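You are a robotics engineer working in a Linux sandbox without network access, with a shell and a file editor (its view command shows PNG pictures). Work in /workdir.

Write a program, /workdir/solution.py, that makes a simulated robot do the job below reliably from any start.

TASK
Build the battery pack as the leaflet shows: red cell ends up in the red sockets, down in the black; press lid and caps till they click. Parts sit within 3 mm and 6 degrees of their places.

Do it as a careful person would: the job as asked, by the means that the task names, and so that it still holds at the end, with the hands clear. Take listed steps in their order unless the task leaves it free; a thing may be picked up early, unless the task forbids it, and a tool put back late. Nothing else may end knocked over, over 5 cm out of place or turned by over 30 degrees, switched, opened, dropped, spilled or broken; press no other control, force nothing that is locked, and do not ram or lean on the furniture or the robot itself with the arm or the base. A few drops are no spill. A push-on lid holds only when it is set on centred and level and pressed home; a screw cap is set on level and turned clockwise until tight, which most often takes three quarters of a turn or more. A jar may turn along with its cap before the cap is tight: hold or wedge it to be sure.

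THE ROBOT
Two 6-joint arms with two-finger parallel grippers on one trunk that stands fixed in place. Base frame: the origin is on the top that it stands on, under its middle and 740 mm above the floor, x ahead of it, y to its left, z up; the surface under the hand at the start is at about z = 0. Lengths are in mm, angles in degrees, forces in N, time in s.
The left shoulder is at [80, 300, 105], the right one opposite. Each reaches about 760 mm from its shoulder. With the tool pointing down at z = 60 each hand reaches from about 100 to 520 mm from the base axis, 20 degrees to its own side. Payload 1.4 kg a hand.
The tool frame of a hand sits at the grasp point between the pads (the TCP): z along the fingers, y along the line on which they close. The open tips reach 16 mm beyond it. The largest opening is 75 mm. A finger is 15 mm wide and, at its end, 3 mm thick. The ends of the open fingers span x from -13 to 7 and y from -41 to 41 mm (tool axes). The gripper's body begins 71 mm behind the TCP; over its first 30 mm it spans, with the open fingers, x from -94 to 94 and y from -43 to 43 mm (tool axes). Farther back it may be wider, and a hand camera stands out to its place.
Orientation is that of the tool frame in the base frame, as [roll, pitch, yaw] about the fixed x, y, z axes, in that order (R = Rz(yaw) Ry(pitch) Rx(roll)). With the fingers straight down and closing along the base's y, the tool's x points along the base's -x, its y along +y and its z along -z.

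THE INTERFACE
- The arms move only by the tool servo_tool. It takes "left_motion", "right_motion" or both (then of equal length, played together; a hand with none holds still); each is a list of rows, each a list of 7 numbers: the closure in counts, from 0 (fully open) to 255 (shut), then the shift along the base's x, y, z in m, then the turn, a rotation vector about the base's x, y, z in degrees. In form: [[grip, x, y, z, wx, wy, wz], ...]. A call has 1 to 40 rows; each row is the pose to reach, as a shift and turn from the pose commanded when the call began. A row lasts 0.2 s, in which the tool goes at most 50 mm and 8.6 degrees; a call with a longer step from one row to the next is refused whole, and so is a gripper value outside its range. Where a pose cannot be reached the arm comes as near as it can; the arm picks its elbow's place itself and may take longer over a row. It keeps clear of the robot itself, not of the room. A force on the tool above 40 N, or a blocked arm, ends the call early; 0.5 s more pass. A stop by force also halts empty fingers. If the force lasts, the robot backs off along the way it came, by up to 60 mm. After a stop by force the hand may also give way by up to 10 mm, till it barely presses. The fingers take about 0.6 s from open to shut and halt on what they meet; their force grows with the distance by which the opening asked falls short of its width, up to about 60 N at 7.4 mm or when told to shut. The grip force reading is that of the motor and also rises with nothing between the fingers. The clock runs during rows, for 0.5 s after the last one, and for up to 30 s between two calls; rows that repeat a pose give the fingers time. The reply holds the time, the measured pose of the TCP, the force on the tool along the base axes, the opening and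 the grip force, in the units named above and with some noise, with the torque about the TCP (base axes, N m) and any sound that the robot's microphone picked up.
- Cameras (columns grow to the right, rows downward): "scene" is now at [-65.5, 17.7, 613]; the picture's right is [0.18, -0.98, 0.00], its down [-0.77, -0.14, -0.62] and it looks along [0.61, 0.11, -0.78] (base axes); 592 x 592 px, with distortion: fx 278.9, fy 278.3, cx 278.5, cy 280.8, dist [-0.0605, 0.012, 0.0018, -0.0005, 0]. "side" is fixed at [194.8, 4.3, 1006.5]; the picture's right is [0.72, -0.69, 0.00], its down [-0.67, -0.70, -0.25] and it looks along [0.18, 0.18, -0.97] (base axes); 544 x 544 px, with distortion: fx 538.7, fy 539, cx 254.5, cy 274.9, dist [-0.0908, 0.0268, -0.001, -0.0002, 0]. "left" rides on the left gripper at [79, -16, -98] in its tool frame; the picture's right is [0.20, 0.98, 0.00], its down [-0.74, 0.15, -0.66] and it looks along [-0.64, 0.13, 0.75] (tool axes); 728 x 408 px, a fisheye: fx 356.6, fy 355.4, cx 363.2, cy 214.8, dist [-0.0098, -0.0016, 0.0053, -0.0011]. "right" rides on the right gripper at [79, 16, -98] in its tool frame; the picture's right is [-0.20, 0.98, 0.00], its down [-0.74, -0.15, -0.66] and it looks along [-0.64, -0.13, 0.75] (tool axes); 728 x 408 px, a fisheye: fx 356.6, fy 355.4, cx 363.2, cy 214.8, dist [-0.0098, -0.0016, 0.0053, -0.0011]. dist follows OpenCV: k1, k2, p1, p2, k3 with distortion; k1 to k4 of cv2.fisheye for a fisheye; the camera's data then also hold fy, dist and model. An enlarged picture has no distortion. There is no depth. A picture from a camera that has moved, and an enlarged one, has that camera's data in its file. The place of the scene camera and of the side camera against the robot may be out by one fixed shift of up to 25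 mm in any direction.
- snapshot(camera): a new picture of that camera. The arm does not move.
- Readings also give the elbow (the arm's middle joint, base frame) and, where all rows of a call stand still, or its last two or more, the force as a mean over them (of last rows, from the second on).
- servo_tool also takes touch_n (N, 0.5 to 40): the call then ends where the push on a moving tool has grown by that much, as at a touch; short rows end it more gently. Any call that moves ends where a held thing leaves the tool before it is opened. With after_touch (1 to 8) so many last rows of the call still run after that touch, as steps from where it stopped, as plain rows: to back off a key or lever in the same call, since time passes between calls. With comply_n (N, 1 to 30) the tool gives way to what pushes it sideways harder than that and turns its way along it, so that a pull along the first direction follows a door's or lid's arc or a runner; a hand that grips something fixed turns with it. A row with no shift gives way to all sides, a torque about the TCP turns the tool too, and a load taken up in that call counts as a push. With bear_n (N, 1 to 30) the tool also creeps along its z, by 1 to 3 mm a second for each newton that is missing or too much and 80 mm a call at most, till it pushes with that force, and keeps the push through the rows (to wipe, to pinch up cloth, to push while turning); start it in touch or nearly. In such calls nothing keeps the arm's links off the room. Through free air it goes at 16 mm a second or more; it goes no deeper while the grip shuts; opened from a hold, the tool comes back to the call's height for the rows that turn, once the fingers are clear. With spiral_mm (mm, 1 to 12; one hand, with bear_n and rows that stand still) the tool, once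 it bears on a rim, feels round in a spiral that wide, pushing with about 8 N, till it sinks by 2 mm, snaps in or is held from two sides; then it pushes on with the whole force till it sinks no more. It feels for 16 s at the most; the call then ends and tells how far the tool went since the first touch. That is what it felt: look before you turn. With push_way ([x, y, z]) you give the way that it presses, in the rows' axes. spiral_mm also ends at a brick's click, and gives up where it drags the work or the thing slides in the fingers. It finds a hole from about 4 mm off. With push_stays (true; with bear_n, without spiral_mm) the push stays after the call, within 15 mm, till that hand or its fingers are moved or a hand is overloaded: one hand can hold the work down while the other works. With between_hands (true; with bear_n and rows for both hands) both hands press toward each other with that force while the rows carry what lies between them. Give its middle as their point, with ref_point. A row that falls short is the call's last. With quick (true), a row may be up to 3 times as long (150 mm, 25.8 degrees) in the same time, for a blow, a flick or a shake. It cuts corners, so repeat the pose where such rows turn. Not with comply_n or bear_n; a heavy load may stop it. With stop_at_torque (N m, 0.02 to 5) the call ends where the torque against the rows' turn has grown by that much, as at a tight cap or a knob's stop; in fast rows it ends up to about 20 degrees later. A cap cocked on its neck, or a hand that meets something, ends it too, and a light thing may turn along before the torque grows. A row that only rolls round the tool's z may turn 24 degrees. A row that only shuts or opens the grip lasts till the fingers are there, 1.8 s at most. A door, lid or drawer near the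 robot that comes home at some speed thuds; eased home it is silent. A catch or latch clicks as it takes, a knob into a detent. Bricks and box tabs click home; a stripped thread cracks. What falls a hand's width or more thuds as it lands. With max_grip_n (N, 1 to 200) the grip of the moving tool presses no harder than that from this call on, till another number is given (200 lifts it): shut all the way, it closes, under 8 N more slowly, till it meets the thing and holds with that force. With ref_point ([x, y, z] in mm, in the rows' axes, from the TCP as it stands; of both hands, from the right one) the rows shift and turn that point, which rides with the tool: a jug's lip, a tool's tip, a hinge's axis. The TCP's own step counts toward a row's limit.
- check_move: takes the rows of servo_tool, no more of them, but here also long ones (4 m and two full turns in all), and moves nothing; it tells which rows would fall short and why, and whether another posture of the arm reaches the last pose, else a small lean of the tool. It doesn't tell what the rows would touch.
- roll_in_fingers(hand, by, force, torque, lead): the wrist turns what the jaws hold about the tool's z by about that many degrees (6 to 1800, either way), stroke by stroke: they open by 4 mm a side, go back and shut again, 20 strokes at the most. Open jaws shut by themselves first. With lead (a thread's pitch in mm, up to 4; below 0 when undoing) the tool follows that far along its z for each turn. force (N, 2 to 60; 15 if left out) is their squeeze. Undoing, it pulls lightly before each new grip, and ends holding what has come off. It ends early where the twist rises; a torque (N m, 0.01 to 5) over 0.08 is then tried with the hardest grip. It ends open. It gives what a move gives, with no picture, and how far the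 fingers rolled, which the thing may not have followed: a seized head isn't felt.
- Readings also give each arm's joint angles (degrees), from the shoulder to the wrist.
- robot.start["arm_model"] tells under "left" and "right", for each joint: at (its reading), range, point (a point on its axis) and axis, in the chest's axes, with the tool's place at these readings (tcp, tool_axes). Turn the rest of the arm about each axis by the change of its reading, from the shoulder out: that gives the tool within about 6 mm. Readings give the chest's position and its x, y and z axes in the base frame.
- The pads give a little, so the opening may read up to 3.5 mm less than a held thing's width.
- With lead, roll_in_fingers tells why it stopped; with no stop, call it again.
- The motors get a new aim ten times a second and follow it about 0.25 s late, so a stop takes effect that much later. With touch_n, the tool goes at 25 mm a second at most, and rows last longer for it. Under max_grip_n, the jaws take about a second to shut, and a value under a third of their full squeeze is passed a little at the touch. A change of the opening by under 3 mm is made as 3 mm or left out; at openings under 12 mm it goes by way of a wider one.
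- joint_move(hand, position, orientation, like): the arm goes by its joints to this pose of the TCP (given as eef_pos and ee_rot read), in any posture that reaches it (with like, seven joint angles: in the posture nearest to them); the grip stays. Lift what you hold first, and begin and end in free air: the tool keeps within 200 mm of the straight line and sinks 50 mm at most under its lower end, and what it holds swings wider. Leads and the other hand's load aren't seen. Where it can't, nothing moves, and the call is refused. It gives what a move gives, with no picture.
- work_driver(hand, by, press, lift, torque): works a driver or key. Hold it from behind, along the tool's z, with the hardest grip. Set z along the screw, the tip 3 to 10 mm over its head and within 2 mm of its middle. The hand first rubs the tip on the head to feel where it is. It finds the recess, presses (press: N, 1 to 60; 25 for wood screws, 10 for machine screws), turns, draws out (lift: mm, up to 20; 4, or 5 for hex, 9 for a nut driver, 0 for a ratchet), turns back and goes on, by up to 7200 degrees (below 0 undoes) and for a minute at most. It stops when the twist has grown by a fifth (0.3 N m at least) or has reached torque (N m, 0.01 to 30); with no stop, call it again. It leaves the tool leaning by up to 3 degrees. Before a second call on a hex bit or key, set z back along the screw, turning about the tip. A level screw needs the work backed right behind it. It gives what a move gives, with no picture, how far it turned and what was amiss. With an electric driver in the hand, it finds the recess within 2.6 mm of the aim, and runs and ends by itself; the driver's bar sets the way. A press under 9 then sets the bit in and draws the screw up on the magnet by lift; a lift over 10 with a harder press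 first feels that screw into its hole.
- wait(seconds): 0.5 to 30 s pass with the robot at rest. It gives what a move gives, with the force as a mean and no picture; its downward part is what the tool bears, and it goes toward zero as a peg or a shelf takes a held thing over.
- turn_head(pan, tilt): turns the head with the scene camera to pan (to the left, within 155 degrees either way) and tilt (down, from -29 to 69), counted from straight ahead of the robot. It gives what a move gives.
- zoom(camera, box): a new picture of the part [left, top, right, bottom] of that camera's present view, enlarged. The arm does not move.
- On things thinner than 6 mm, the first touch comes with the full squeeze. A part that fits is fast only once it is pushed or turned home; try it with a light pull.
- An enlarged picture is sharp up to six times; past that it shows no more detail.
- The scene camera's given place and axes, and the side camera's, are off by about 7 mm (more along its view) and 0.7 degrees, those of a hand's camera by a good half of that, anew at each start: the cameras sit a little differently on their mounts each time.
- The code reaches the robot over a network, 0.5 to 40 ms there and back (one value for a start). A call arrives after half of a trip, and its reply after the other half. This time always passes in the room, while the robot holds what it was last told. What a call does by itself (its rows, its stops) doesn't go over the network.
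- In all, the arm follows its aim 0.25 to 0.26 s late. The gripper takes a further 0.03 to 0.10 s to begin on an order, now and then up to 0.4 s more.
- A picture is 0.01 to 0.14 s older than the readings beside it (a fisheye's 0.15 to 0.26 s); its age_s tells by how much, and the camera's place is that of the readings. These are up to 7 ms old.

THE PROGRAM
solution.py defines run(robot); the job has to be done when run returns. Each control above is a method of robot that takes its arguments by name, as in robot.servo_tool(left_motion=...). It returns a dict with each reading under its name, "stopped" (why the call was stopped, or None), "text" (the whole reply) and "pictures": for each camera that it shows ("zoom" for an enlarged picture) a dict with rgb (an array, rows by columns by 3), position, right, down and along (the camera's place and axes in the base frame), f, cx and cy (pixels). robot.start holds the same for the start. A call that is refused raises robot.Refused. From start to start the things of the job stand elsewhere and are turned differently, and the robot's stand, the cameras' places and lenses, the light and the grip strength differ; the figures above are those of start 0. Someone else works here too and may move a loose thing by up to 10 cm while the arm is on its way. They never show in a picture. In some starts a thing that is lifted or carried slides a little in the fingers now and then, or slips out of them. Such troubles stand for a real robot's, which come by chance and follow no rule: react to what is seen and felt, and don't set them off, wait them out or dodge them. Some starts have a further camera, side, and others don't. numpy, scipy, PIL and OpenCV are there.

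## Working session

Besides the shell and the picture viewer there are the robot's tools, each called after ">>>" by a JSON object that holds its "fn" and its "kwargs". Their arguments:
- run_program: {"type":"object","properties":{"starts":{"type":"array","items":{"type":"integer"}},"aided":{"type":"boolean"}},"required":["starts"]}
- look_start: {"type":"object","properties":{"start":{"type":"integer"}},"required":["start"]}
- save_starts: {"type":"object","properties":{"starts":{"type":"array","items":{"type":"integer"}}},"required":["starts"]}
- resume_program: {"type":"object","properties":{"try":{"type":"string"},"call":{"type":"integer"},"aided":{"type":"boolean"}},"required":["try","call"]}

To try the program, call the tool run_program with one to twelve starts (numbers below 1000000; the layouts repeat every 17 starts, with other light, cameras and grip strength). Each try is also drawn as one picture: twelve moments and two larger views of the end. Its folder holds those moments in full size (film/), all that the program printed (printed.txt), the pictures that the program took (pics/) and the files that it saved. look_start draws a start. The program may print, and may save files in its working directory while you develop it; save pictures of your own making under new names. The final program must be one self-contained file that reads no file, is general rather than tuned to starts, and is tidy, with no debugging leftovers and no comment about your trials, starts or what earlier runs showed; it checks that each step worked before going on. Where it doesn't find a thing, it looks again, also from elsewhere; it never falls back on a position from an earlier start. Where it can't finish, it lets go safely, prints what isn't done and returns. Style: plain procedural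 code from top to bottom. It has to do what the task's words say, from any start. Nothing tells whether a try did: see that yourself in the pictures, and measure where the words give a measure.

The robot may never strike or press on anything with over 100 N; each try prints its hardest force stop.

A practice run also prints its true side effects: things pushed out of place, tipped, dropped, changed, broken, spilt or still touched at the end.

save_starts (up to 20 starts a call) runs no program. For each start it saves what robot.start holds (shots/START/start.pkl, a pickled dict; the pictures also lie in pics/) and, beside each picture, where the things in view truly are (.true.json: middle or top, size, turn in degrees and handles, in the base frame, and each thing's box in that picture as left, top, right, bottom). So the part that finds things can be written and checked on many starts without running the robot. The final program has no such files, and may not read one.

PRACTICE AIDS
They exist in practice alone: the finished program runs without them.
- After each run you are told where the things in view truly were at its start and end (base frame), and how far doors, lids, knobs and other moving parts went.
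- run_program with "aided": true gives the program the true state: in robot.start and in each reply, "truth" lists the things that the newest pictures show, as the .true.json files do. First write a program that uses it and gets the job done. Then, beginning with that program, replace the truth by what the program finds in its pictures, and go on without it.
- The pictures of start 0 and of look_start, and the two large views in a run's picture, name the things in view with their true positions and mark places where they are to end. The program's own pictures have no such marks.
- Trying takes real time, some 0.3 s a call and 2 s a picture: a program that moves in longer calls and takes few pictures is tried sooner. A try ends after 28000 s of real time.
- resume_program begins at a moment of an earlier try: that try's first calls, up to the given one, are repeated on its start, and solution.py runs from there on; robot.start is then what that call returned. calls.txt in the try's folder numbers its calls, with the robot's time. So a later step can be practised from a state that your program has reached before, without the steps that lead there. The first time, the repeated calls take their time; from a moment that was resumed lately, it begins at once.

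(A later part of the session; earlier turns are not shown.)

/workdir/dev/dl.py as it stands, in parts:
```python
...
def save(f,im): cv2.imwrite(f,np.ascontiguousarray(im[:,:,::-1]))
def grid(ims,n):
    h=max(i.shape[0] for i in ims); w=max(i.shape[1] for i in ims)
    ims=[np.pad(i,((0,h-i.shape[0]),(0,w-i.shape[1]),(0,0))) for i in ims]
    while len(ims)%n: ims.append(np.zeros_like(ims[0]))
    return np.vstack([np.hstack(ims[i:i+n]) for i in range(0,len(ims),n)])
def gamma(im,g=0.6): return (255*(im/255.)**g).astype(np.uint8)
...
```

>>> {"fn": "run_program", "kwargs": {"starts": [712,713,714,715,716,717,718,719,720,721,726,743]}}

```text
start 712: the program ran to its end; ended at 1291 s after 765 calls; force stops 0; side effects: none; picture: runs/051_start712/film.png
truly, at the start (base frame, mm): cell holder middle [279.0, 345.0, 48.0], turned 146.0 degrees; pack cell middle [417.0, 384.0, 33.0], turned 179.0 degrees; pack cell middle [495.0, 500.0, 33.0], turned -35.0 degrees; pack cell middle [452.0, 283.0, 33.0], turned 150.0 degrees; pack cell middle [247.0, 194.0, 33.0], turned -176.0 degrees; pack cell middle [626.0, 431.0, 38.0], turned -141.0 degrees; pack cell middle [573.0, 440.0, 38.0], turned -141.0 degrees; pack cell middle [545.0, 417.0, 38.0], turned -141.0 degrees; pack cell middle [542.0, 363.0, 38.0], turned -141.0 degrees; contact bridge middle [155.0, 235.0, 12.0], turned 10.0 degrees; contact bridge middle [168.0, -52.0, 12.0], turned 108.0 degrees; contact bridge middle [351.0, 95.0, 12.0], turned 20.0 degrees; contact bridge middle [131.0, 31.0, 12.0], turned -95.0 degrees; balancer board middle [418.0, 161.0, 7.0], turned 38.0 degrees; pack lid middle [354.0, 559.0, 5.0], turned -147.0 degrees; red terminal cap middle [360.0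, 203.0, 9.0], turned -118.0 degrees
truly, at the end (base frame, mm): cell holder middle [279.0, 345.0, 48.0], turned 145.0 degrees; pack cell middle [303.0, 350.0, 40.0], turned 130.0 degrees; pack cell middle [247.0, 389.0, 40.0], turned -70.0 degrees; pack cell middle [275.0, 369.0, 40.0], turned 126.0 degrees; pack cell middle [331.0, 331.0, 40.0], turned -49.0 degrees; pack cell middle [227.0, 359.0, 40.0], turned -94.0 degrees; pack cell middle [255.0, 339.0, 40.0], turned 179.0 degrees; pack cell middle [283.0, 320.0, 40.0], turned 169.0 degrees; pack cell middle [311.0, 301.0, 40.0], turned -161.0 degrees; contact bridge middle [237.0, 374.0, 75.0], turned -35.0 degrees; contact bridge middle [265.0, 354.0, 75.0], turned -35.0 degrees; contact bridge middle [321.0, 316.0, 75.0], turned 146.0 degrees; contact bridge middle [293.0, 335.0, 75.0], turned -35.0 degrees; balancer board middle [190.0, 406.0, 35.0], turned -35.0 degrees; pack lid middle [279.0, 345.0, 92.0], turned 145.0 degrees; red terminal cap middle [377.0, 299.0, 36.0], turned -3.0 degrees
The pack is built.

start 713: the program ran to its end; ended at 1272 s after 765 calls; force stops 0; side effects: none; picture: runs/051_start713/film.png
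truly, at the start (base frame, mm): cell holder middle [354.0, 244.0, 48.0], turned -129.0 degrees; pack cell middle [668.0, 263.0, 33.0], turned 137.0 degrees; pack cell middle [492.0, 401.0, 33.0], turned 54.0 degrees; pack cell middle [514.0, 567.0, 33.0], turned -37.0 degrees; pack cell middle [487.0, 330.0, 33.0], turned 86.0 degrees; pack cell middle [630.0, 423.0, 38.0], turned -139.0 degrees; pack cell middle [577.0, 429.0, 38.0], turned -139.0 degrees; pack cell middle [550.0, 406.0, 38.0], turned -139.0 degrees; pack cell middle [549.0, 352.0, 38.0], turned -139.0 degrees; contact bridge middle [105.0, -90.0, 12.0], turned -117.0 degrees; contact bridge middle [432.0, 53.0, 12.0], turned 51.0 degrees; contact bridge middle [484.0, 139.0, 12.0], turned -51.0 degrees; contact bridge middle [246.0, 39.0, 12.0], turned -55.0 degrees; balancer board middle [524.0, 262.0, 7.0], turned 44.0 degrees; pack lid middle [337.0, 423.0, 5.0], turned -151.0 degrees; red terminal cap middle [193.0, 58.0, 9.0], turned -28.0 degrees
truly, at the end (base frame, mm): cell holder middle [354.0, 244.0, 48.0], turned -129.0 degrees; pack cell middle [308.0, 216.0, 40.0], turned 102.0 degrees; pack cell middle [351.0, 268.0, 40.0], turned 83.0 degrees; pack cell middle [329.0, 242.0, 40.0], turned -32.0 degrees; pack cell middle [372.0, 295.0, 40.0], turned 109.0 degrees; pack cell middle [336.0, 193.0, 40.0], turned 147.0 degrees; pack cell middle [357.0, 219.0, 40.0], turned -123.0 degrees; pack cell middle [379.0, 246.0, 40.0], turned -131.0 degrees; pack cell middle [401.0, 272.0, 40.0], turned -74.0 degrees; contact bridge middle [322.0, 204.0, 75.0], turned -129.0 degrees; contact bridge middle [386.0, 283.0, 75.0], turned 50.0 degrees; contact bridge middle [344.0, 231.0,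 75.0], turned -129.0 degrees; contact bridge middle [365.0, 257.0, 75.0], turned 51.0 degrees; balancer board middle [285.0, 160.0, 35.0], turned 51.0 degrees; pack lid middle [354.0, 244.0, 92.0], turned -129.0 degrees; red terminal cap middle [408.0, 338.0, 36.0], turned 37.0 degrees
The pack is built.

start 714: the program ran to its end; ended at 1378 s after 834 calls; force stops 0; side effects: none; picture: runs/051_start714/film.png
truly, at the start (base frame, mm): cell holder middle [369.0, 173.0, 48.0], turned 117.0 degrees; pack cell middle [728.0, 426.0, 33.0], turned -130.0 degrees; pack cell middle [453.0, 355.0, 33.0], turned 53.0 degrees; pack cell middle [428.0, 298.0, 33.0], turned -42.0 degrees; pack cell middle [482.0, 311.0, 33.0], turned 83.0 degrees; pack cell middle [592.0, 271.0, 38.0], turned -131.0 degrees; pack cell middle [538.0, 271.0, 38.0], turned -131.0 degrees; pack cell middle [514.0, 244.0, 38.0], turned -131.0 degrees; pack cell middle [521.0, 190.0, 38.0], turned -131.0 degrees; contact bridge middle [341.0, -115.0, 12.0], turned -4.0 degrees; contact bridge middle [158.0, 232.0, 12.0], turned 112.0 degrees; contact bridge middle [186.0, 118.0, 12.0], turned -44.0 degrees; contact bridge middle [143.0, -64.0, 12.0], turned 130.0 degrees; balancer board middle [226.0, 307.0, 7.0], turned 99.0 degrees; pack lid middle [371.0, 442.0, 5.0], turned 72.0 degrees; red terminal cap middle [201.0, -35.0, 9.0], turned -48.0 degrees
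truly, at the end (base frame, mm): cell holder middle [369.0, 173.0, 48.0], turned 117.0 degrees; pack cell middle [362.0, 226.0, 40.0], turned -79.0 degrees; pack cell middle [393.0, 165.0, 40.0], turned -21.0 degrees; pack cell middle [408.0, 135.0, 40.0], turned -65.0 degrees; pack cell middle [330.0, 210.0, 40.0], turned -122.0 degrees; pack cell middle [345.0, 180.0, 40.0], turned 176.0 degrees; pack cell middle [360.0, 150.0, 40.0], turned 134.0 degrees; pack cell middle [376.0, 119.0, 40.0], turned -156.0 degrees; contact bridge middle [346.0, 218.0, 75.0], turned 116.0 degrees; contact bridge middle [362.0, 188.0, 75.0], turned 116.0 degrees; contact bridge middle [376.0, 158.0, 75.0], turned 116.0 degrees; contact bridge middle [392.0, 127.0, 75.0], turned -63.0 degrees; balancer board middle [320.0, 269.0, 35.0], turned -63.0 degrees; pack lid middle [369.0, 173.0, 92.0], turned -63.0 degrees; red terminal cap middle [433.0, 85.0, 36.0], turned 162.0 degrees; black terminal cap middle [401.0, 69.0, 36.0], turned 177.0 degrees
The cell slipped in the left hand.
The pack is built.

start 715: the program ran to its end; ended at 1777 s after 1055 calls; force stops 0; side effects: none; picture: runs/051_start715/film.png
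truly, at the start (base frame, mm): cell holder middle [372.0, 58.0, 48.0], turned -30.0 degrees; pack cell middle [216.0, 44.0, 33.0], turned -14.0 degrees; pack cell middle [524.0, 312.0, 33.0], turned 179.0 degrees; pack cell middle [253.0, 267.0, 33.0], turned 33.0 degrees; pack cell middle [202.0, 235.0, 33.0], turned 160.0 degrees; pack cell middle [398.0, 324.0, 38.0], turned -90.0 degrees; pack cell middle [358.0, 288.0, 38.0], turned -90.0 degrees; pack cell middle [358.0, 252.0, 38.0], turned -90.0 degrees; pack cell middle [398.0, 216.0, 38.0], turned -90.0 degrees; contact bridge middle [320.0, -130.0, 12.0], turned 83.0 degrees; contact bridge middle [569.0, -258.0, 12.0], turned 72.0 degrees; contact bridge middle [180.0, -180.0, 12.0], turned 143.0 degrees; contact bridge middle [586.0, -357.0, 12.0], turned 148.0 degrees; balancer board middle [287.0, -381.0, 7.0], turned 10.0 degrees; pack lid middle [113.0, 54.0, 5.0], turned -97.0 degrees; red terminal cap middle [391.0, -340.0, 9.0], turned 97.0 degrees
truly, at the end (base frame, mm): cell holder middle [373.0, 59.0, 48.0], turned -30.0 degrees; pack cell middle [409.0, 18.0, 40.0], turned 28.0 degrees; pack cell middle [350.0, 51.0, 40.0], turned 145.0 degrees; pack cell middle [379.0, 35.0, 40.0], turned -12.0 degrees; pack cell middle [320.0, 68.0, 40.0], turned 129.0 degrees; pack cell middle [426.0, 49.0, 40.0], turned -133.0 degrees; pack cell middle [338.0, 99.0, 40.0], turned -118.0 degrees; pack cell middle [367.0, 83.0, 40.0], turned -54.0 degrees; pack cell middle [397.0, 66.0, 40.0], turned -103.0 degrees; contact bridge middle [417.0, 33.0, 75.0], turned 151.0 degrees; contact bridge middle [388.0, 50.0, 75.0], turned 150.0 degrees; contact bridge middle [358.0, 67.0, 75.0], turned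 151.0 degrees; contact bridge middle [329.0, 84.0, 75.0], turned 151.0 degrees; balancer board middle [467.0, 5.0, 35.0], turned 151.0 degrees; pack lid middle [373.0, 59.0, 92.0], turned -30.0 degrees; red terminal cap middle [271.0, 96.0, 36.0], turned 105.0 degrees
The pack is built.

start 716: the program ran to its end; ended at 1507 s after 879 calls; force stops 0; side effects: none; picture: runs/051_start716/film.png
truly, at the start (base frame, mm): cell holder middle [357.0, 261.0, 48.0], turned 41.0 degrees; pack cell middle [687.0, 512.0, 33.0], turned -96.0 degrees; pack cell middle [511.0, 342.0, 33.0], turned -5.0 degrees; pack cell middle [421.0, 450.0, 33.0], turned 39.0 degrees; pack cell middle [341.0, 445.0, 33.0], turned 5.0 degrees; pack cell middle [763.0, 368.0, 38.0], turned -137.0 degrees; pack cell middle [709.0, 372.0, 38.0], turned -137.0 degrees; pack cell middle [683.0, 348.0, 38.0], turned -137.0 degrees; pack cell middle [684.0, 294.0, 38.0], turned -137.0 degrees; contact bridge middle [614.0, 212.0, 12.0], turned -65.0 degrees; contact bridge middle [383.0, 162.0, 12.0], turned -38.0 degrees; contact bridge middle [316.0, -134.0, 12.0], turned 95.0 degrees; contact bridge middle [208.0, 102.0, 12.0], turned 22.0 degrees; balancer board middle [494.0, 165.0, 7.0], turned -52.0 degrees; pack lid middle [231.0, 336.0, 5.0], turned 32.0 degrees; red terminal cap middle [249.0, -61.0, 9.0], turned 76.0 degrees
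truly, at the end (base frame, mm): cell holder middle [357.0, 261.0, 48.0], turned 41.0 degrees; pack cell middle [356.0, 236.0, 40.0], turned -142.0 degrees; pack cell middle [382.0, 258.0, 40.0], turned 26.0 degrees; pack cell middle [307.0, 241.0, 40.0], turned -120.0 degrees; pack cell middle [408.0, 281.0, 40.0], turned 120.0 degrees; pack cell middle [330.0, 214.0, 40.0], turned -126.0 degrees; pack cell middle [333.0, 263.0, 40.0], turned 159.0 degrees; pack cell middle [359.0, 286.0, 40.0], turned -94.0 degrees; pack cell middle [385.0, 308.0, 40.0], turned -157.0 degrees; contact bridge middle [319.0, 227.0, 75.0], turned -140.0 degrees; contact bridge middle [370.0, 272.0, 75.0], turned -139.0 degrees; contact bridge middle [345.0, 250.0, 75.0], turned 41.0 degrees; contact bridge middle [397.0, 294.0, 75.0], turned 41.0 degrees; balancer board middle [439.0, 331.0, 35.0], turned 41.0 degrees; pack lid middle [357.0, 261.0, 92.0], turned 41.0 degrees; red terminal cap middle [288.0, 178.0, 36.0], turned 129.0 degrees
The pack is built.

start 717: the program ran to its end; ended at 1319 s after 809 calls; force stops 0; side effects: none; picture: runs/051_start717/film.png
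truly, at the start (base frame, mm): cell holder middle [385.0, 186.0, 48.0], turned -136.0 degrees; pack cell middle [405.0, 324.0, 33.0], turned -53.0 degrees; pack cell middle [620.0, 501.0, 33.0], turned 8.0 degrees; pack cell middle [512.0, 113.0, 33.0], turned 64.0 degrees; pack cell middle [523.0, 449.0, 33.0], turned -93.0 degrees; pack cell middle [672.0, 330.0, 38.0], turned -165.0 degrees; pack cell middle [626.0, 359.0, 38.0], turned -165.0 degrees; pack cell middle [592.0, 349.0, 38.0], turned -165.0 degrees; pack cell middle [567.0, 301.0, 38.0], turned -165.0 degrees; contact bridge middle [253.0, -45.0, 12.0], turned 132.0 degrees; contact bridge middle [118.0, 85.0, 12.0], turned -126.0 degrees; contact bridge middle [290.0, -170.0, 12.0], turned -139.0 degrees; contact bridge middle [129.0, -129.0, 12.0], turned -100.0 degrees; balancer board middle [446.0, 84.0, 7.0], turned -95.0 degrees; pack lid middle [271.0, 213.0, 5.0], turned 40.0 degrees; red terminal cap middle [270.0, 353.0, 9.0], turned -148.0 degrees
truly, at the end (base frame, mm): cell holder middle [385.0, 186.0, 48.0], turned -136.0 degrees; pack cell middle [410.0, 234.0, 40.0], turned -39.0 degrees; pack cell middle [336.0, 163.0, 40.0], turned -66.0 degrees; pack cell middle [360.0, 187.0, 40.0], turned 119.0 degrees; pack cell middle [385.0, 210.0, 40.0], turned -78.0 degrees; pack cell middle [361.0, 137.0, 40.0], turned 138.0 degrees; pack cell middle [385.0, 161.0, 40.0], turned -124.0 degrees; pack cell middle [410.0, 185.0, 40.0], turned -133.0 degrees; pack cell middle [434.0, 208.0, 40.0], turned -123.0 degrees; contact bridge middle [397.0, 197.0, 75.0], turned -136.0 degrees; contact bridge middle [422.0, 221.0, 75.0], turned -137.0 degrees; contact bridge middle [349.0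, 150.0, 75.0], turned -136.0 degrees; contact bridge middle [373.0, 174.0, 75.0], turned -136.0 degrees; balancer board middle [307.0, 111.0, 35.0], turned 44.0 degrees; pack lid middle [385.0, 186.0, 92.0], turned 44.0 degrees; red terminal cap middle [450.0, 273.0, 36.0], turned 14.0 degrees
The pack is built.

start 718: the program ran to its end; ended at 1402 s after 797 calls; force stops 0; side effects: none; picture: runs/051_start718/film.png
truly, at the start (base frame, mm): cell holder middle [410.0, 221.0, 48.0], turned 89.0 degrees; pack cell middle [512.0, 356.0, 33.0], turned 83.0 degrees; pack cell middle [197.0, 575.0, 33.0], turned 67.0 degrees; pack cell middle [403.0, 593.0, 33.0], turned 1.0 degrees; pack cell middle [294.0, 533.0, 33.0], turned 109.0 degrees; pack cell middle [367.0, 514.0, 38.0], turned -84.0 degrees; pack cell middle [331.0, 474.0, 38.0], turned -84.0 degrees; pack cell middle [335.0, 438.0, 38.0], turned -84.0 degrees; pack cell middle [379.0, 406.0, 38.0], turned -84.0 degrees; contact bridge middle [240.0, -143.0, 12.0], turned -155.0 degrees; contact bridge middle [309.0, 141.0, 12.0], turned -42.0 degrees; contact bridge middle [524.0, 127.0, 12.0], turned 151.0 degrees; contact bridge middle [212.0, 32.0, 12.0], turned -37.0 degrees; balancer board middle [227.0, 138.0, 9.0], turned 70.0 degrees; pack lid middle [197.0, 255.0, 5.0], turned -70.0 degrees; red terminal cap middle [518.0, 37.0, 9.0], turned 116.0 degrees
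truly, at the end (base frame, mm): cell holder middle [410.0, 221.0, 48.0], turned 89.0 degrees; pack cell middle [429.0, 272.0, 40.0], turned 22.0 degrees; pack cell middle [428.0, 170.0, 40.0], turned 52.0 degrees; pack cell middle [429.0, 238.0, 40.0], turned -41.0 degrees; pack cell middle [428.0, 204.0, 40.0], turned 64.0 degrees; pack cell middle [393.0, 272.0, 40.0], turned 149.0 degrees; pack cell middle [392.0, 170.0, 40.0], turned -137.0 degrees; pack cell middle [392.0, 204.0, 40.0], turned 177.0 degrees; pack cell middle [393.0, 238.0, 40.0], turned -41.0 degrees; contact bridge middle [411.0, 238.0, 75.0], turned -90.0 degrees; contact bridge middle [410.0, 203.0, 75.0], turned -91.0 degrees; contact bridge middle [411.0, 272.0, 75.0], turned 89.0 degrees; contact bridge middle [410.0, 170.0, 75.0], turned 89.0 degrees; balancer board middle [412.0, 328.0, 35.0], turned 89.0 degrees; pack lid middle [410.0, 221.0, 92.0], turned 89.0 degrees; red terminal cap middle [427.0, 114.0, 36.0], turned 133.0 degrees
The pack is built.

start 719: the program ran to its end; ended at 1381 s after 822 calls; force stops 0; side effects: none; picture: runs/051_start719/film.png
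truly, at the start (base frame, mm): cell holder middle [428.0, 239.0, 48.0], turned 36.0 degrees; pack cell middle [516.0, 444.0, 33.0], turned -62.0 degrees; pack cell middle [425.0, 374.0, 33.0], turned 90.0 degrees; pack cell middle [572.0, 497.0, 33.0], turned 22.0 degrees; pack cell middle [624.0, 321.0, 33.0], turned 173.0 degrees; pack cell middle [652.0, 443.0, 38.0], turned -135.0 degrees; pack cell middle [598.0, 445.0, 38.0], turned -135.0 degrees; pack cell middle [573.0, 420.0, 38.0], turned -135.0 degrees; pack cell middle [576.0, 366.0, 38.0], turned -135.0 degrees; contact bridge middle [135.0, 176.0, 12.0], turned -108.0 degrees; contact bridge middle [299.0, 452.0, 12.0], turned 125.0 degrees; contact bridge middle [269.0, -105.0, 12.0], turned -119.0 degrees; contact bridge middle [227.0, 191.0, 12.0], turned -125.0 degrees; balancer board middle [68.0, 78.0, 7.0], turned -98.0 degrees; pack lid middle [190.0, 340.0, 5.0], turned -47.0 degrees; red terminal cap middle [198.0, -85.0, 9.0], turned 167.0 degrees
truly, at the end (base frame, mm): cell holder middle [428.0, 239.0, 48.0], turned 36.0 degrees; pack cell middle [480.0, 254.0, 40.0], turned -83.0 degrees; pack cell middle [397.0, 194.0, 40.0], turned 167.0 degrees; pack cell middle [453.0, 234.0, 40.0], turned 43.0 degrees; pack cell middle [425.0, 214.0, 40.0], turned -136.0 degrees; pack cell middle [376.0, 224.0, 40.0], turned 149.0 degrees; pack cell middle [404.0, 243.0, 40.0], turned -127.0 degrees; pack cell middle [432.0, 263.0, 40.0], turned -142.0 degrees; pack cell middle [459.0, 283.0, 40.0], turned -130.0 degrees; contact bridge middle [387.0, 209.0, 75.0], turned -144.0 degrees; contact bridge middle [469.0, 268.0, 75.0], turned 35.0 degrees; contact bridge middle [414.0, 229.0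, 75.0], turned -144.0 degrees; contact bridge middle [442.0, 249.0, 75.0], turned -144.0 degrees; balancer board middle [516.0, 302.0, 35.0], turned 36.0 degrees; pack lid middle [428.0, 239.0, 92.0], turned 36.0 degrees; red terminal cap middle [352.0, 161.0, 36.0], turned 126.0 degrees
The cell slipped in the left hand.
The pack is built.

start 720: the program ran to its end; ended at 2050 s after 1136 calls; force stops 0; side effects: none; picture: runs/051_start720/film.png
truly, at the start (base frame, mm): cell holder middle [356.0, 30.0, 48.0], turned 6.0 degrees; pack cell middle [96.0, -146.0, 33.0], turned -139.0 degrees; pack cell middle [366.0, 129.0, 33.0], turned -123.0 degrees; pack cell middle [128.0, 25.0, 33.0], turned -127.0 degrees; pack cell middle [54.0, -69.0, 33.0], turned 107.0 degrees; pack cell middle [69.0, 145.0, 38.0], turned 4.0 degrees; pack cell middle [107.0, 107.0, 38.0], turned 4.0 degrees; pack cell middle [143.0, 109.0, 38.0], turned 4.0 degrees; pack cell middle [177.0, 151.0, 38.0], turned 4.0 degrees; contact bridge middle [417.0, 197.0, 12.0], turned 61.0 degrees; contact bridge middle [643.0, 114.0, 12.0], turned 176.0 degrees; contact bridge middle [691.0, 184.0, 12.0], turned -91.0 degrees; contact bridge middle [685.0, -45.0, 12.0], turned -36.0 degrees; balancer board middle [370.0, -122.0, 7.0], turned -58.0 degrees; pack lid middle [380.0, -62.0, 5.0], turned 0.0 degrees; red terminal cap middle [625.0, 11.0, 9.0], turned 23.0 degrees
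truly, at the end (base frame, mm): cell holder middle [356.0, 30.0, 48.0], turned 6.0 degrees; pack cell middle [341.0, 10.0, 40.0], turned -170.0 degrees; pack cell middle [303.0, 42.0, 40.0], turned 13.0 degrees; pack cell middle [409.0, 17.0, 40.0], turned 178.0 degrees; pack cell middle [375.0, 14.0, 40.0], turned 51.0 degrees; pack cell middle [307.0, 7.0, 40.0], turned -46.0 degrees; pack cell middle [405.0, 53.0, 40.0], turned -11.0 degrees; pack cell middle [371.0, 49.0, 40.0], turned 49.0 degrees; pack cell middle [337.0, 46.0, 40.0], turned -39.0 degrees; contact bridge middle [407.0, 35.0, 75.0], turned 6.0 degrees; contact bridge middle [372.0, 32.0, 75.0], turned -174.0 degrees; contact bridge middle [305.0, 24.0, 75.0], turned -174.0 degrees; contact bridge middle [339.0, 28.0, 75.0], turned 6.0 degrees; balancer board middle [464.0, 41.0, 35.0], turned 6.0 degrees; pack lid middle [356.0, 30.0, 92.0], turned 6.0 degrees; red terminal cap middle [251.0, 1.0, 36.0], turned -124.0 degrees
The pack is built.

start 721: the program ran to its end; ended at 1264 s after 774 calls; force stops 0; side effects: none; picture: runs/051_start721/film.png
truly, at the start (base frame, mm): cell holder middle [450.0, 174.0, 48.0], turned -79.0 degrees; pack cell middle [492.0, 468.0, 33.0], turned 141.0 degrees; pack cell middle [729.0, 259.0, 33.0], turned 74.0 degrees; pack cell middle [569.0, 539.0, 33.0], turned 0.0 degrees; pack cell middle [671.0, 250.0, 33.0], turned -40.0 degrees; pack cell middle [615.0, 359.0, 38.0], turned -157.0 degrees; pack cell middle [566.0, 381.0, 38.0], turned -157.0 degrees; pack cell middle [533.0, 367.0, 38.0], turned -157.0 degrees; pack cell middle [516.0, 316.0, 38.0], turned -157.0 degrees; contact bridge middle [170.0, 175.0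, 12.0], turned -113.0 degrees; contact bridge middle [305.0, -85.0, 12.0], turned 147.0 degrees; contact bridge middle [215.0, 55.0, 12.0], turned 90.0 degrees; contact bridge middle [250.0, 295.0, 12.0], turned -41.0 degrees; balancer board middle [283.0, 234.0, 7.0], turned -66.0 degrees; pack lid middle [339.0, 385.0, 5.0], turned 101.0 degrees; red terminal cap middle [94.0, 16.0, 9.0], turned 79.0 degrees
truly, at the end (base frame, mm): cell holder middle [450.0, 174.0, 48.0], turned -79.0 degrees; pack cell middle [442.0, 120.0, 40.0], turned 63.0 degrees; pack cell middle [422.0, 220.0, 40.0], turned 90.0 degrees; pack cell middle [436.0, 154.0, 40.0], turned -80.0 degrees; pack cell middle [429.0, 187.0, 40.0], turned -43.0 degrees; pack cell middle [457.0, 227.0, 40.0], turned -135.0 degrees; pack cell middle [464.0, 194.0, 40.0], turned 134.0 degrees; pack cell middle [471.0, 161.0, 40.0], turned 140.0 degrees; pack cell middle [477.0, 128.0, 40.0], turned 118.0 degrees; contact bridge middle [446.0, 191.0, 75.0], turned -79.0 degrees; contact bridge middle [453.0, 157.0, 75.0], turned -79.0 degrees; contact bridge middle [460.0, 124.0, 75.0], turned 101.0 degrees; contact bridge middle [440.0, 224.0, 75.0], turned -79.0 degrees; balancer board middle [470.0, 68.0, 35.0], turned 102.0 degrees; pack lid middle [450.0, 174.0, 92.0], turned -79.0 degrees; red terminal cap middle [411.0, 275.0, 36.0], turned 43.0 degrees
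The pack is built.

start 726: the program ran to its end; ended at 1600 s after 914 calls; force stops 0; side effects: none; picture: runs/051_start726/film.png
truly, at the start (base frame, mm): cell holder middle [380.0, 38.0, 48.0], turned 0.0 degrees; pack cell middle [300.0, -147.0, 33.0], turned -124.0 degrees; pack cell middle [171.0, -49.0, 33.0], turned -156.0 degrees; pack cell middle [382.0, 192.0, 33.0], turned 84.0 degrees; pack cell middle [312.0, -92.0, 33.0], turned -180.0 degrees; pack cell middle [85.0, 98.0, 38.0], turned 23.0 degrees; pack cell middle [134.0, 75.0, 38.0], turned 23.0 degrees; pack cell middle [167.0, 89.0, 38.0], turned 23.0 degrees; pack cell middle [184.0, 140.0, 38.0], turned 23.0 degrees; contact bridge middle [762.0, 102.0, 12.0], turned -45.0 degrees; contact bridge middle [628.0, -45.0, 12.0], turned -161.0 degrees; contact bridge middle [442.0, 153.0, 12.0], turned -48.0 degrees; contact bridge middle [500.0, -177.0, 12.0], turned -64.0 degrees; balancer board middle [689.0, 183.0, 7.0], turned -14.0 degrees; pack lid middle [443.0, -70.0, 5.0], turned -7.0 degrees; red terminal cap middle [625.0, 67.0, 9.0], turned 162.0 degrees
truly, at the end (base frame, mm): cell holder middle [380.0, 38.0, 48.0], turned 0.0 degrees; pack cell middle [329.0, 20.0, 40.0], turned -139.0 degrees; pack cell middle [431.0, 20.0, 40.0], turned -79.0 degrees; pack cell middle [397.0, 20.0, 40.0], turned 97.0 degrees; pack cell middle [363.0, 20.0, 40.0], turned 159.0 degrees; pack cell middle [397.0, 56.0, 40.0], turned 104.0 degrees; pack cell middle [363.0, 56.0, 40.0], turned 141.0 degrees; pack cell middle [329.0, 56.0, 40.0], turned 76.0 degrees; pack cell middle [431.0, 56.0, 40.0], turned 15.0 degrees; contact bridge middle [329.0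, 38.0, 75.0], turned 0.0 degrees; contact bridge middle [363.0, 38.0, 75.0], turned -180.0 degrees; contact bridge middle [431.0, 38.0, 75.0], turned 0.0 degrees; contact bridge middle [397.0, 38.0, 75.0], turned 0.0 degrees; balancer board middle [487.0, 38.0, 35.0], turned 0.0 degrees; pack lid middle [380.0, 38.0, 92.0], turned 0.0 degrees; red terminal cap middle [273.0, 20.0, 36.0], turned 105.0 degrees
The pack is built.

start 743: the program ran to its end; ended at 2090 s after 1277 calls; force stops 0; side effects: none; picture: runs/051_start743/film.png
truly, at the start (base frame, mm): cell holder middle [380.0, 38.0, 48.0], turned 0.0 degrees; pack cell middle [300.0, -147.0, 33.0], turned -124.0 degrees; pack cell middle [171.0, -49.0, 33.0], turned -156.0 degrees; pack cell middle [382.0, 192.0, 33.0], turned 84.0 degrees; pack cell middle [312.0, -92.0, 33.0], turned -180.0 degrees; pack cell middle [85.0, 98.0, 38.0], turned 23.0 degrees; pack cell middle [134.0, 75.0, 38.0], turned 23.0 degrees; pack cell middle [167.0, 89.0, 38.0], turned 23.0 degrees; pack cell middle [184.0, 140.0, 38.0], turned 23.0 degrees; contact bridge middle [762.0, 102.0, 12.0], turned -45.0 degrees; contact bridge middle [628.0, -45.0, 12.0], turned -161.0 degrees; contact bridge middle [442.0, 153.0, 12.0], turned -48.0 degrees; contact bridge middle [500.0, -177.0, 12.0], turned -64.0 degrees; balancer board middle [689.0, 183.0, 7.0], turned -14.0 degrees; pack lid middle [443.0, -70.0, 5.0], turned -7.0 degrees; red terminal cap middle [625.0, 67.0, 9.0], turned 162.0 degrees
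truly, at the end (base frame, mm): cell holder middle [380.0, 38.0, 48.0], turned 0.0 degrees; pack cell middle [329.0, 20.0, 40.0], turned -139.0 degrees; pack cell middle [397.0, 20.0, 40.0], turned -80.0 degrees; pack cell middle [431.0, 20.0, 40.0], turned 96.0 degrees; pack cell middle [363.0, 20.0, 40.0], turned 166.0 degrees; pack cell middle [397.0, 56.0, 40.0], turned 92.0 degrees; pack cell middle [329.0, 56.0, 40.0], turned 89.0 degrees; pack cell middle [363.0, 56.0, 40.0], turned 19.0 degrees; pack cell middle [431.0, 56.0, 40.0], turned 47.0 degrees; contact bridge middle [329.0, 38.0, 75.0], turned 0.0 degrees; contact bridge middle [363.0, 38.0, 75.0], turned 180.0 degrees; contact bridge middle [431.0, 38.0, 75.0], turned 0.0 degrees; contact bridge middle [397.0, 38.0, 75.0], turned 0.0 degrees; balancer board middle [488.0, 38.0, 35.0], turned 1.0 degrees; pack lid middle [380.0, 38.0, 92.0], turned 0.0 degrees; red terminal cap middle [273.0, 20.0, 36.0], turned 107.0 degrees
The pack is built.
```

```bash
cd /workdir/dev; OMP_NUM_THREADS=1 python t63.py 051; ls ../runs/051_start714; cat ev.sh; head -40 t40.py
```

```text
calls.txt
film
film.png
pics
printed.txt
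solution.py
#!/bin/bash
# ev.sh run : the notable events of a try
for d in ../runs/$1*/; do echo "== $(basename $d) $(tail -2 $d/printed.txt | tr '\n' ' ' | cut -c1-200)"; grep -E "\] (not |bad width|forget|survey \{'|peeked \{'|MOVE.*slide|MOVE.*-> (None|stand).* tilt|after release.*(None|False))|pressing.* 1$|pressing 54|slipped" $d/trace.txt | grep -vE "MOVE (left|right) [a-z_]+( [0-9])? (left|right) " | sed -E 's/np.float64//g; s/array//g; s/ +/ /g; s/\[ /[/g; s/ \]/]/g; s/([0-9])\.[0-9]+/\1/g; s/ grasp.*//; s/not seen or not workable/NSW/' | cut -c1-${2:-110}; done
# t40.py run : last picture of each try
from dl import *
ims=[]
for d in sorted(glob.glob('/workdir/runs/'+sys.argv[1]+'*')):
    fs=sorted(glob.glob(d+'/pics/*zoom.png') or glob.glob(d+'/pics/*.png'),key=lambda f:int(os.path.basename(f).split('_')[0]))
    im=cv2.resize(gamma(cv2.imread(fs[-1])[:,:,::-1],0.7),(400,400),interpolation=cv2.INTER_AREA); cv2.putText(im,d.split('start')[1],(4,16),0,0.6,(255,255,0)); ims.append(im)
save('/tmp/a.png',grid(ims,4))
```

View /tmp/a.png

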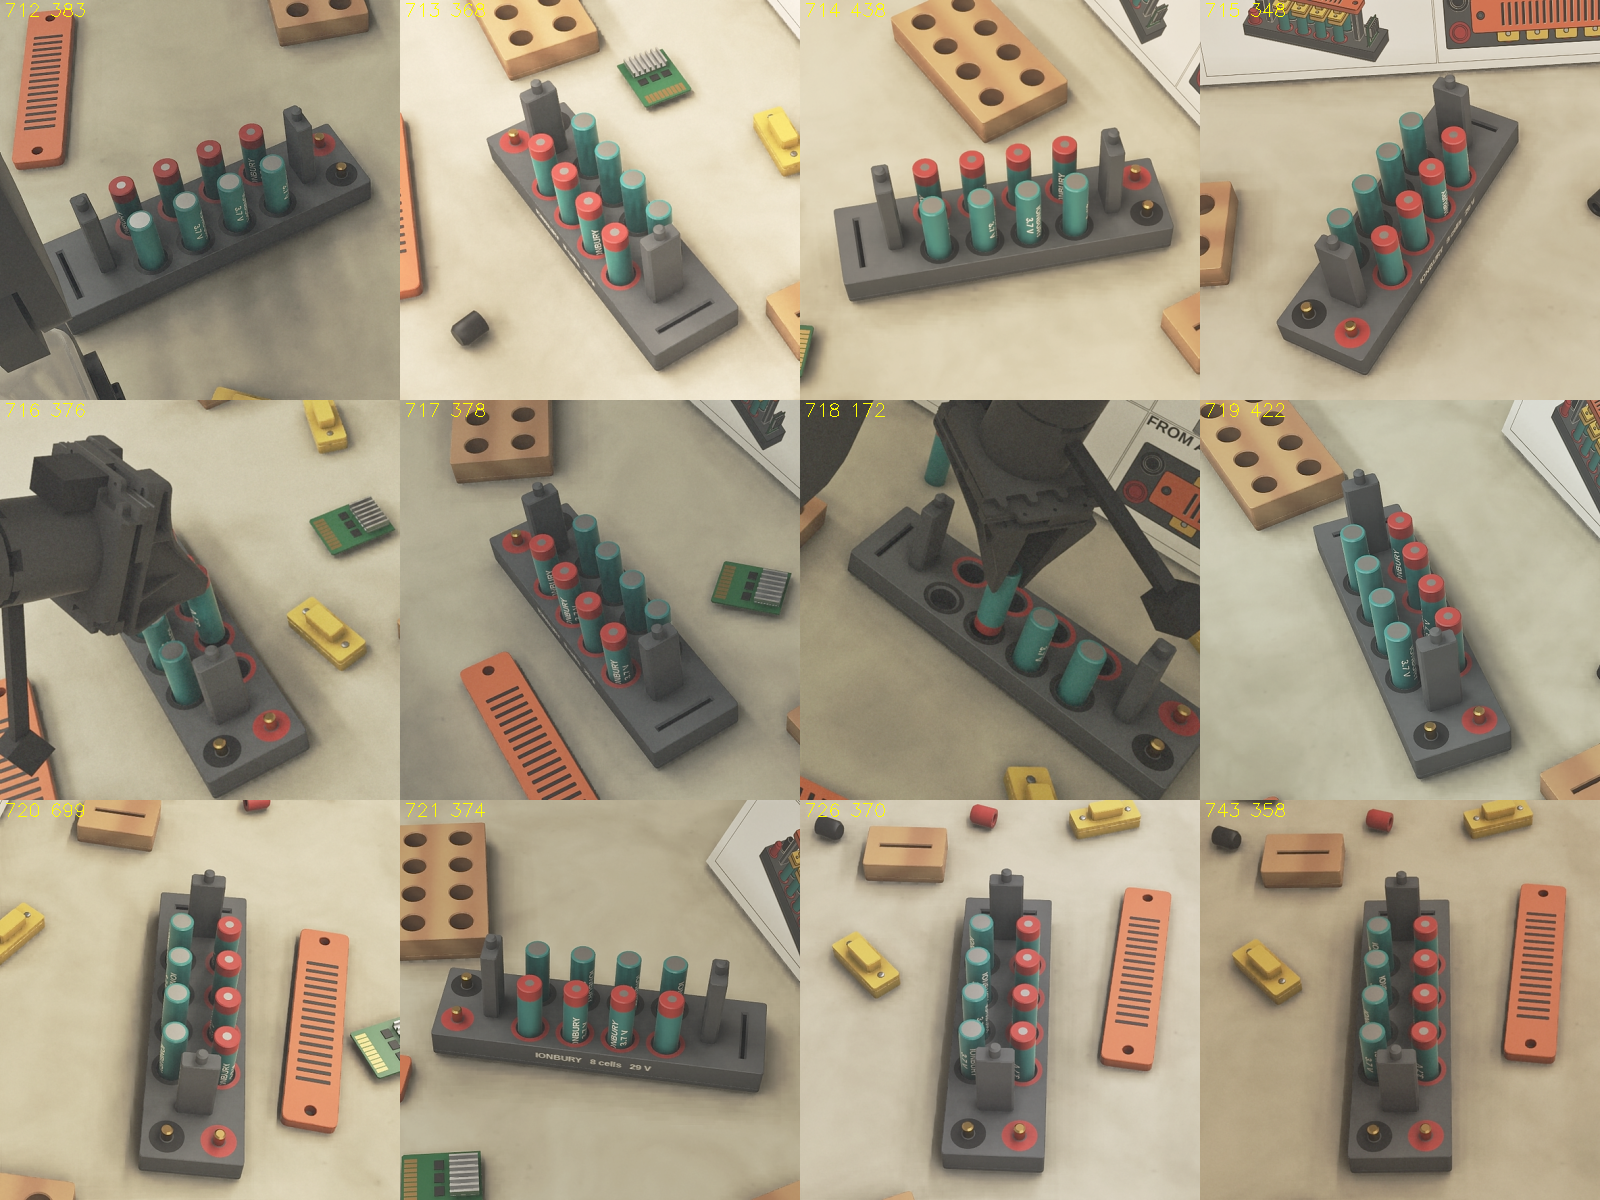

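View /tmp/b.png

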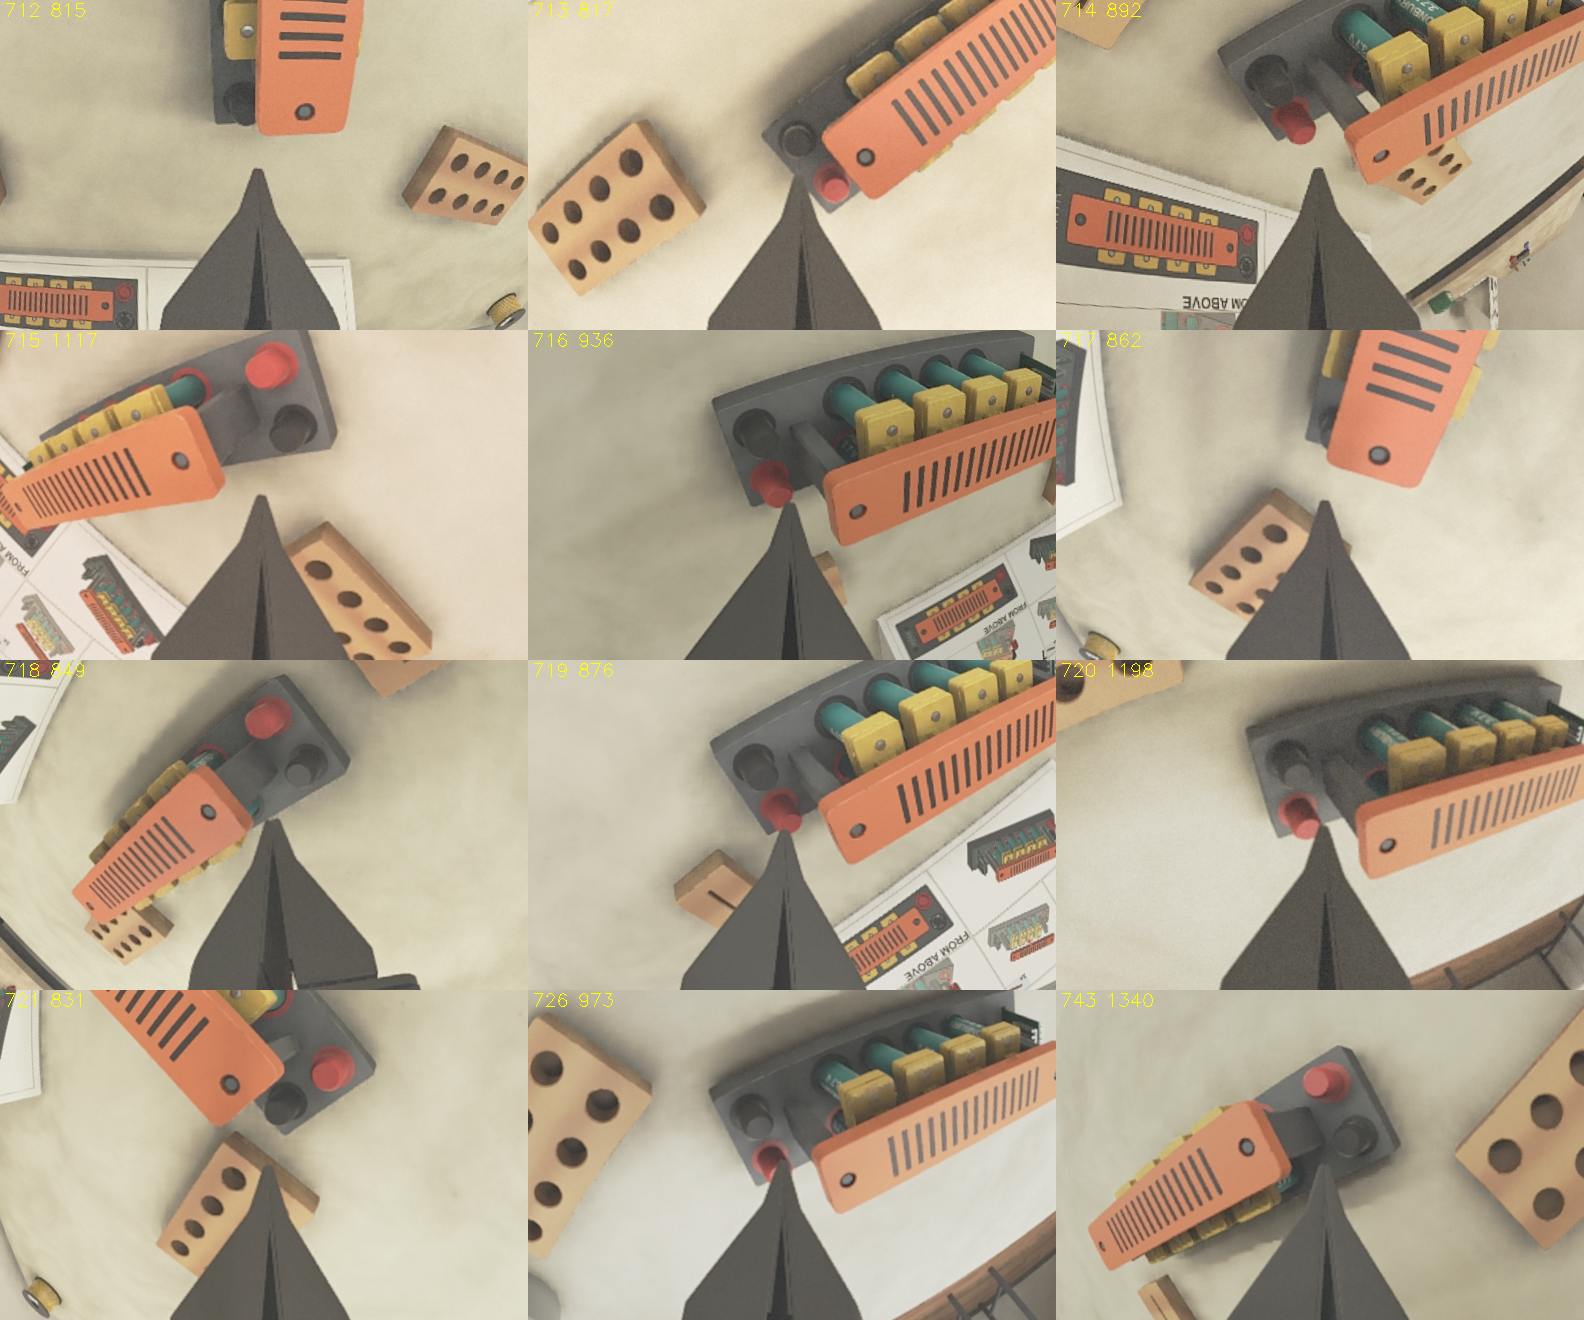

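View /workdir/runs/051_start714/film.png

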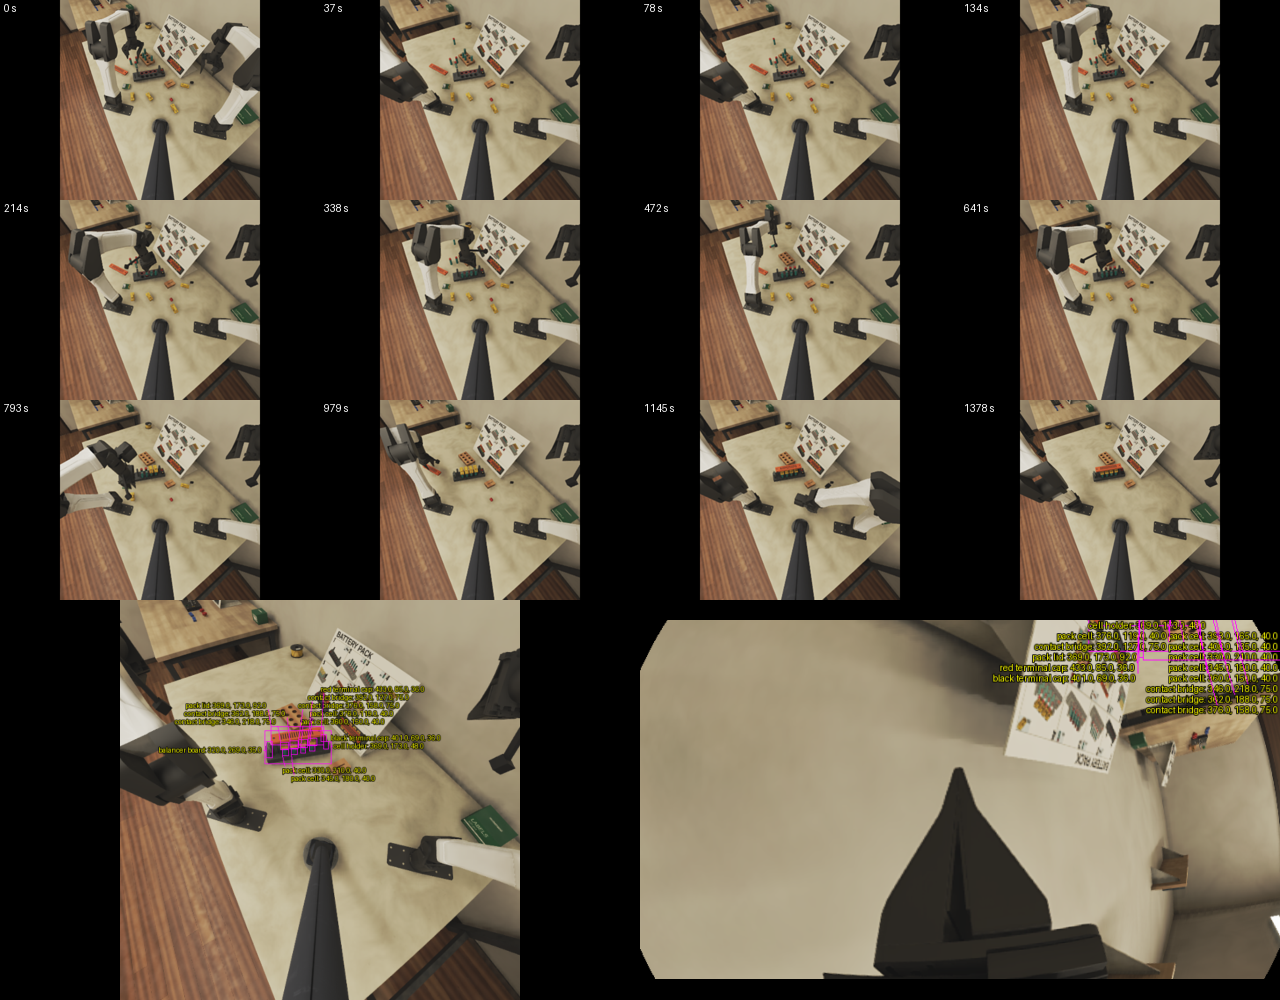

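```bash
cd /workdir/dev; cat > t64.py <<'E'
from dl import *
num=lambda f:int(os.path.basename(f).split('_')[0])
A=[]
for s,lo,hi in ((716,377,420),(718,340,420)):
    zs=[f for f in sorted(glob.glob(f'/workdir/runs/051_start{s}/pics/*zoom.png'),key=num) if lo<=num(f)<=hi][:4]
    for f in zs:
        im=cv2.resize(gamma(cv2.imread(f)[:,:,::-1],0.7),(400,400),interpolation=cv2.INTER_AREA); cv2.putText(im,f'{s} {num(f)}',(4,16),0,0.6,(255,255,0)); A.append(im)
    while len(A)%4: A.append(np.zeros((400,400,3),np.uint8))
for s in (712,717):
    fs=sorted(glob.glob(f'/workdir/runs/051_start{s}/pics/*.png'),key=num)
    zs=[f for f in fs if 'zoom' in f][-1:]+[f for f in fs if 'left' in os.path.basename(f) or 'right' in os.path.basename(f)][-1:]
    for f in zs:
        im=gamma(cv2.imread(f)[:,:,::-1],0.6)
        if 'zoom' not in f: im=im[:400,164:564]
        im=cv2.resize(im,(400,400),interpolation=cv2.INTER_AREA); cv2.putText(im,f'{s} {num(f)}',(4,16),0,0.6,(255,255,0)); A.append(im)
save('/tmp/a.png',grid(A,4))
E
OMP_NUM_THREADS=1 python t64.py
cat > t65.py <<'E'
import numpy as np
# holder(x,y,yaw), cells, bridges (x,y,yaw), board, lid, red cap
D={
712:((279,345,145),[(303,350),(247,389),(275,369),(331,331),(227,359),(255,339),(283,320),(311,301)],[(237,374,-35),(265,354,-35),(321,316,146),(293,335,-35)],(190,406,-35),(279,345,145),(377,299)),
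713:((354,244,-129),[(308,216),(351,268),(329,242),(372,295),(336,193),(357,219),(379,246),(401,272)],[(322,204,-129),(386,283,50),(344,231,-129),(365,257,51)],(285,160,51),(354,244,-129),(408,338)),
714:((369,173,117),[(362,226),(393,165),(408,135),(330,210),(345,180),(360,150),(376,119)],[(346,218,116),(362,188,116),(376,158,116),(392,127,-63)],(320,269,-63),(369,173,-63),(433,85)),
715:((373,59,-30),[(409,18),(350,51),(379,35),(320,68),(426,49),(338,99),(367,83),(397,66)],[(417,33,151),(388,50,150),(358,67,151),(329,84,151)],(467,5,151),(373,59,-30),(271,96)),
716:((357,261,41),[(356,236),(382,258),(307,241),(408,281),(330,214),(333,263),(359,286),(385,308)],[(319,227,-140),(370,272,-139),(345,250,41),(397,294,41)],(439,331,41),(357,261,41),(288,178)),
717:((385,186,-136),[(410,234),(336,163),(360,187),(385,210),(361,137),(385,161),(410,185),(434,208)],[(397,197,-136),(422,221,-137),(349,150,-136),(373,174,-136)],(307,111,44),(385,186,44),(450,273)),
718:((410,221,89),[(429,272),(428,170),(429,238),(428,204),(393,272),(392,170),(392,204),(393,238)],[(411,238,-90),(410,203,-91),(411,272,89),(410,170,89)],(412,328,89),(410,221,89),(427,114)),
719:((428,239,36),[(480,254),(397,194),(453,234),(425,214),(376,224),(404,243),(432,263),(459,283)],[(387,209,-144),(469,268,35),(414,229,-144),(442,249,-144)],(516,302,36),(428,239,36),(352,161)),
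720:((356,30,6),[(341,10),(303,42),(409,17),(375,14),(307,7),(405,53),(371,49),(337,46)],[(407,35,6),(372,32,-174),(305,24,-174),(339,28,6)],(464,41,6),(356,30,6),(251,1)),
721:((450,174,-79),[(442,120),(422,220),(436,154),(429,187),(457,227),(464,194),(471,161),(477,128)],[(446,191,-79),(453,157,-79),(460,124,101),(440,224,-79)],(470,68,102),(450,174,-79),(411,275)),
726:((380,38,0),[(329,20),(431,20),(397,20),(363,20),(397,56),(363,56),(329,56),(431,56)],[(329,38,0),(363,38,-180),(431,38,0),(397,38,0)],(487,38,0),(380,38,0),(273,20)),
743:((380,38,0),[(329,20),(397,20),(431,20),(363,20),(397,56),(329,56),(363,56),(431,56)],[(329,38,0),(363,38,180),(431,38,0),(397,38,0)],(488,38,1),(380,38,0),(273,20))}
X=(-51,-17,17,51)
for s,(h,c,b,bo,l,r) in D.items():
    a=np.radians(h[2]);R=np.array([[np.cos(a),np.sin(a)],[-np.sin(a),np.cos(a)]])
    e=lambda p,S:min(np.linalg.norm(R@(np.array(p[:2])-h[:2])-q) for q in S)
    d=[e(p,[(x,y) for x in X for y in(-18,18)]) for p in c]+[e(p,[(x,0) for x in X]) for p in b]+[e(bo,[(108,0)]),e(l,[(0,0)]),e(r,[(-107,-18)])]
    t=[abs((p[2]-h[2]+90)%180-90) for p in b+[bo,l]]
    print(s,round(max(d),1),max(t))
E
python t65.py; cd ..; grep -nE "open\(|pickle|np\.load|imread|imwrite|truth|trace" solution.py | head; cmp solution.py runs/051_start712/solution.py && echo same
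```

```text
712 1.1 1
713 1.0 1
714 1.1 1
715 1.2 1
716 1.6 1
717 0.9 1
718 1.0 1
719 1.0 1
720 0.9 0
721 1.1 1
726 1.0 0
743 0.0 1
837:                spread=np.sqrt(np.trace(expected[:3, :3])))
same
```

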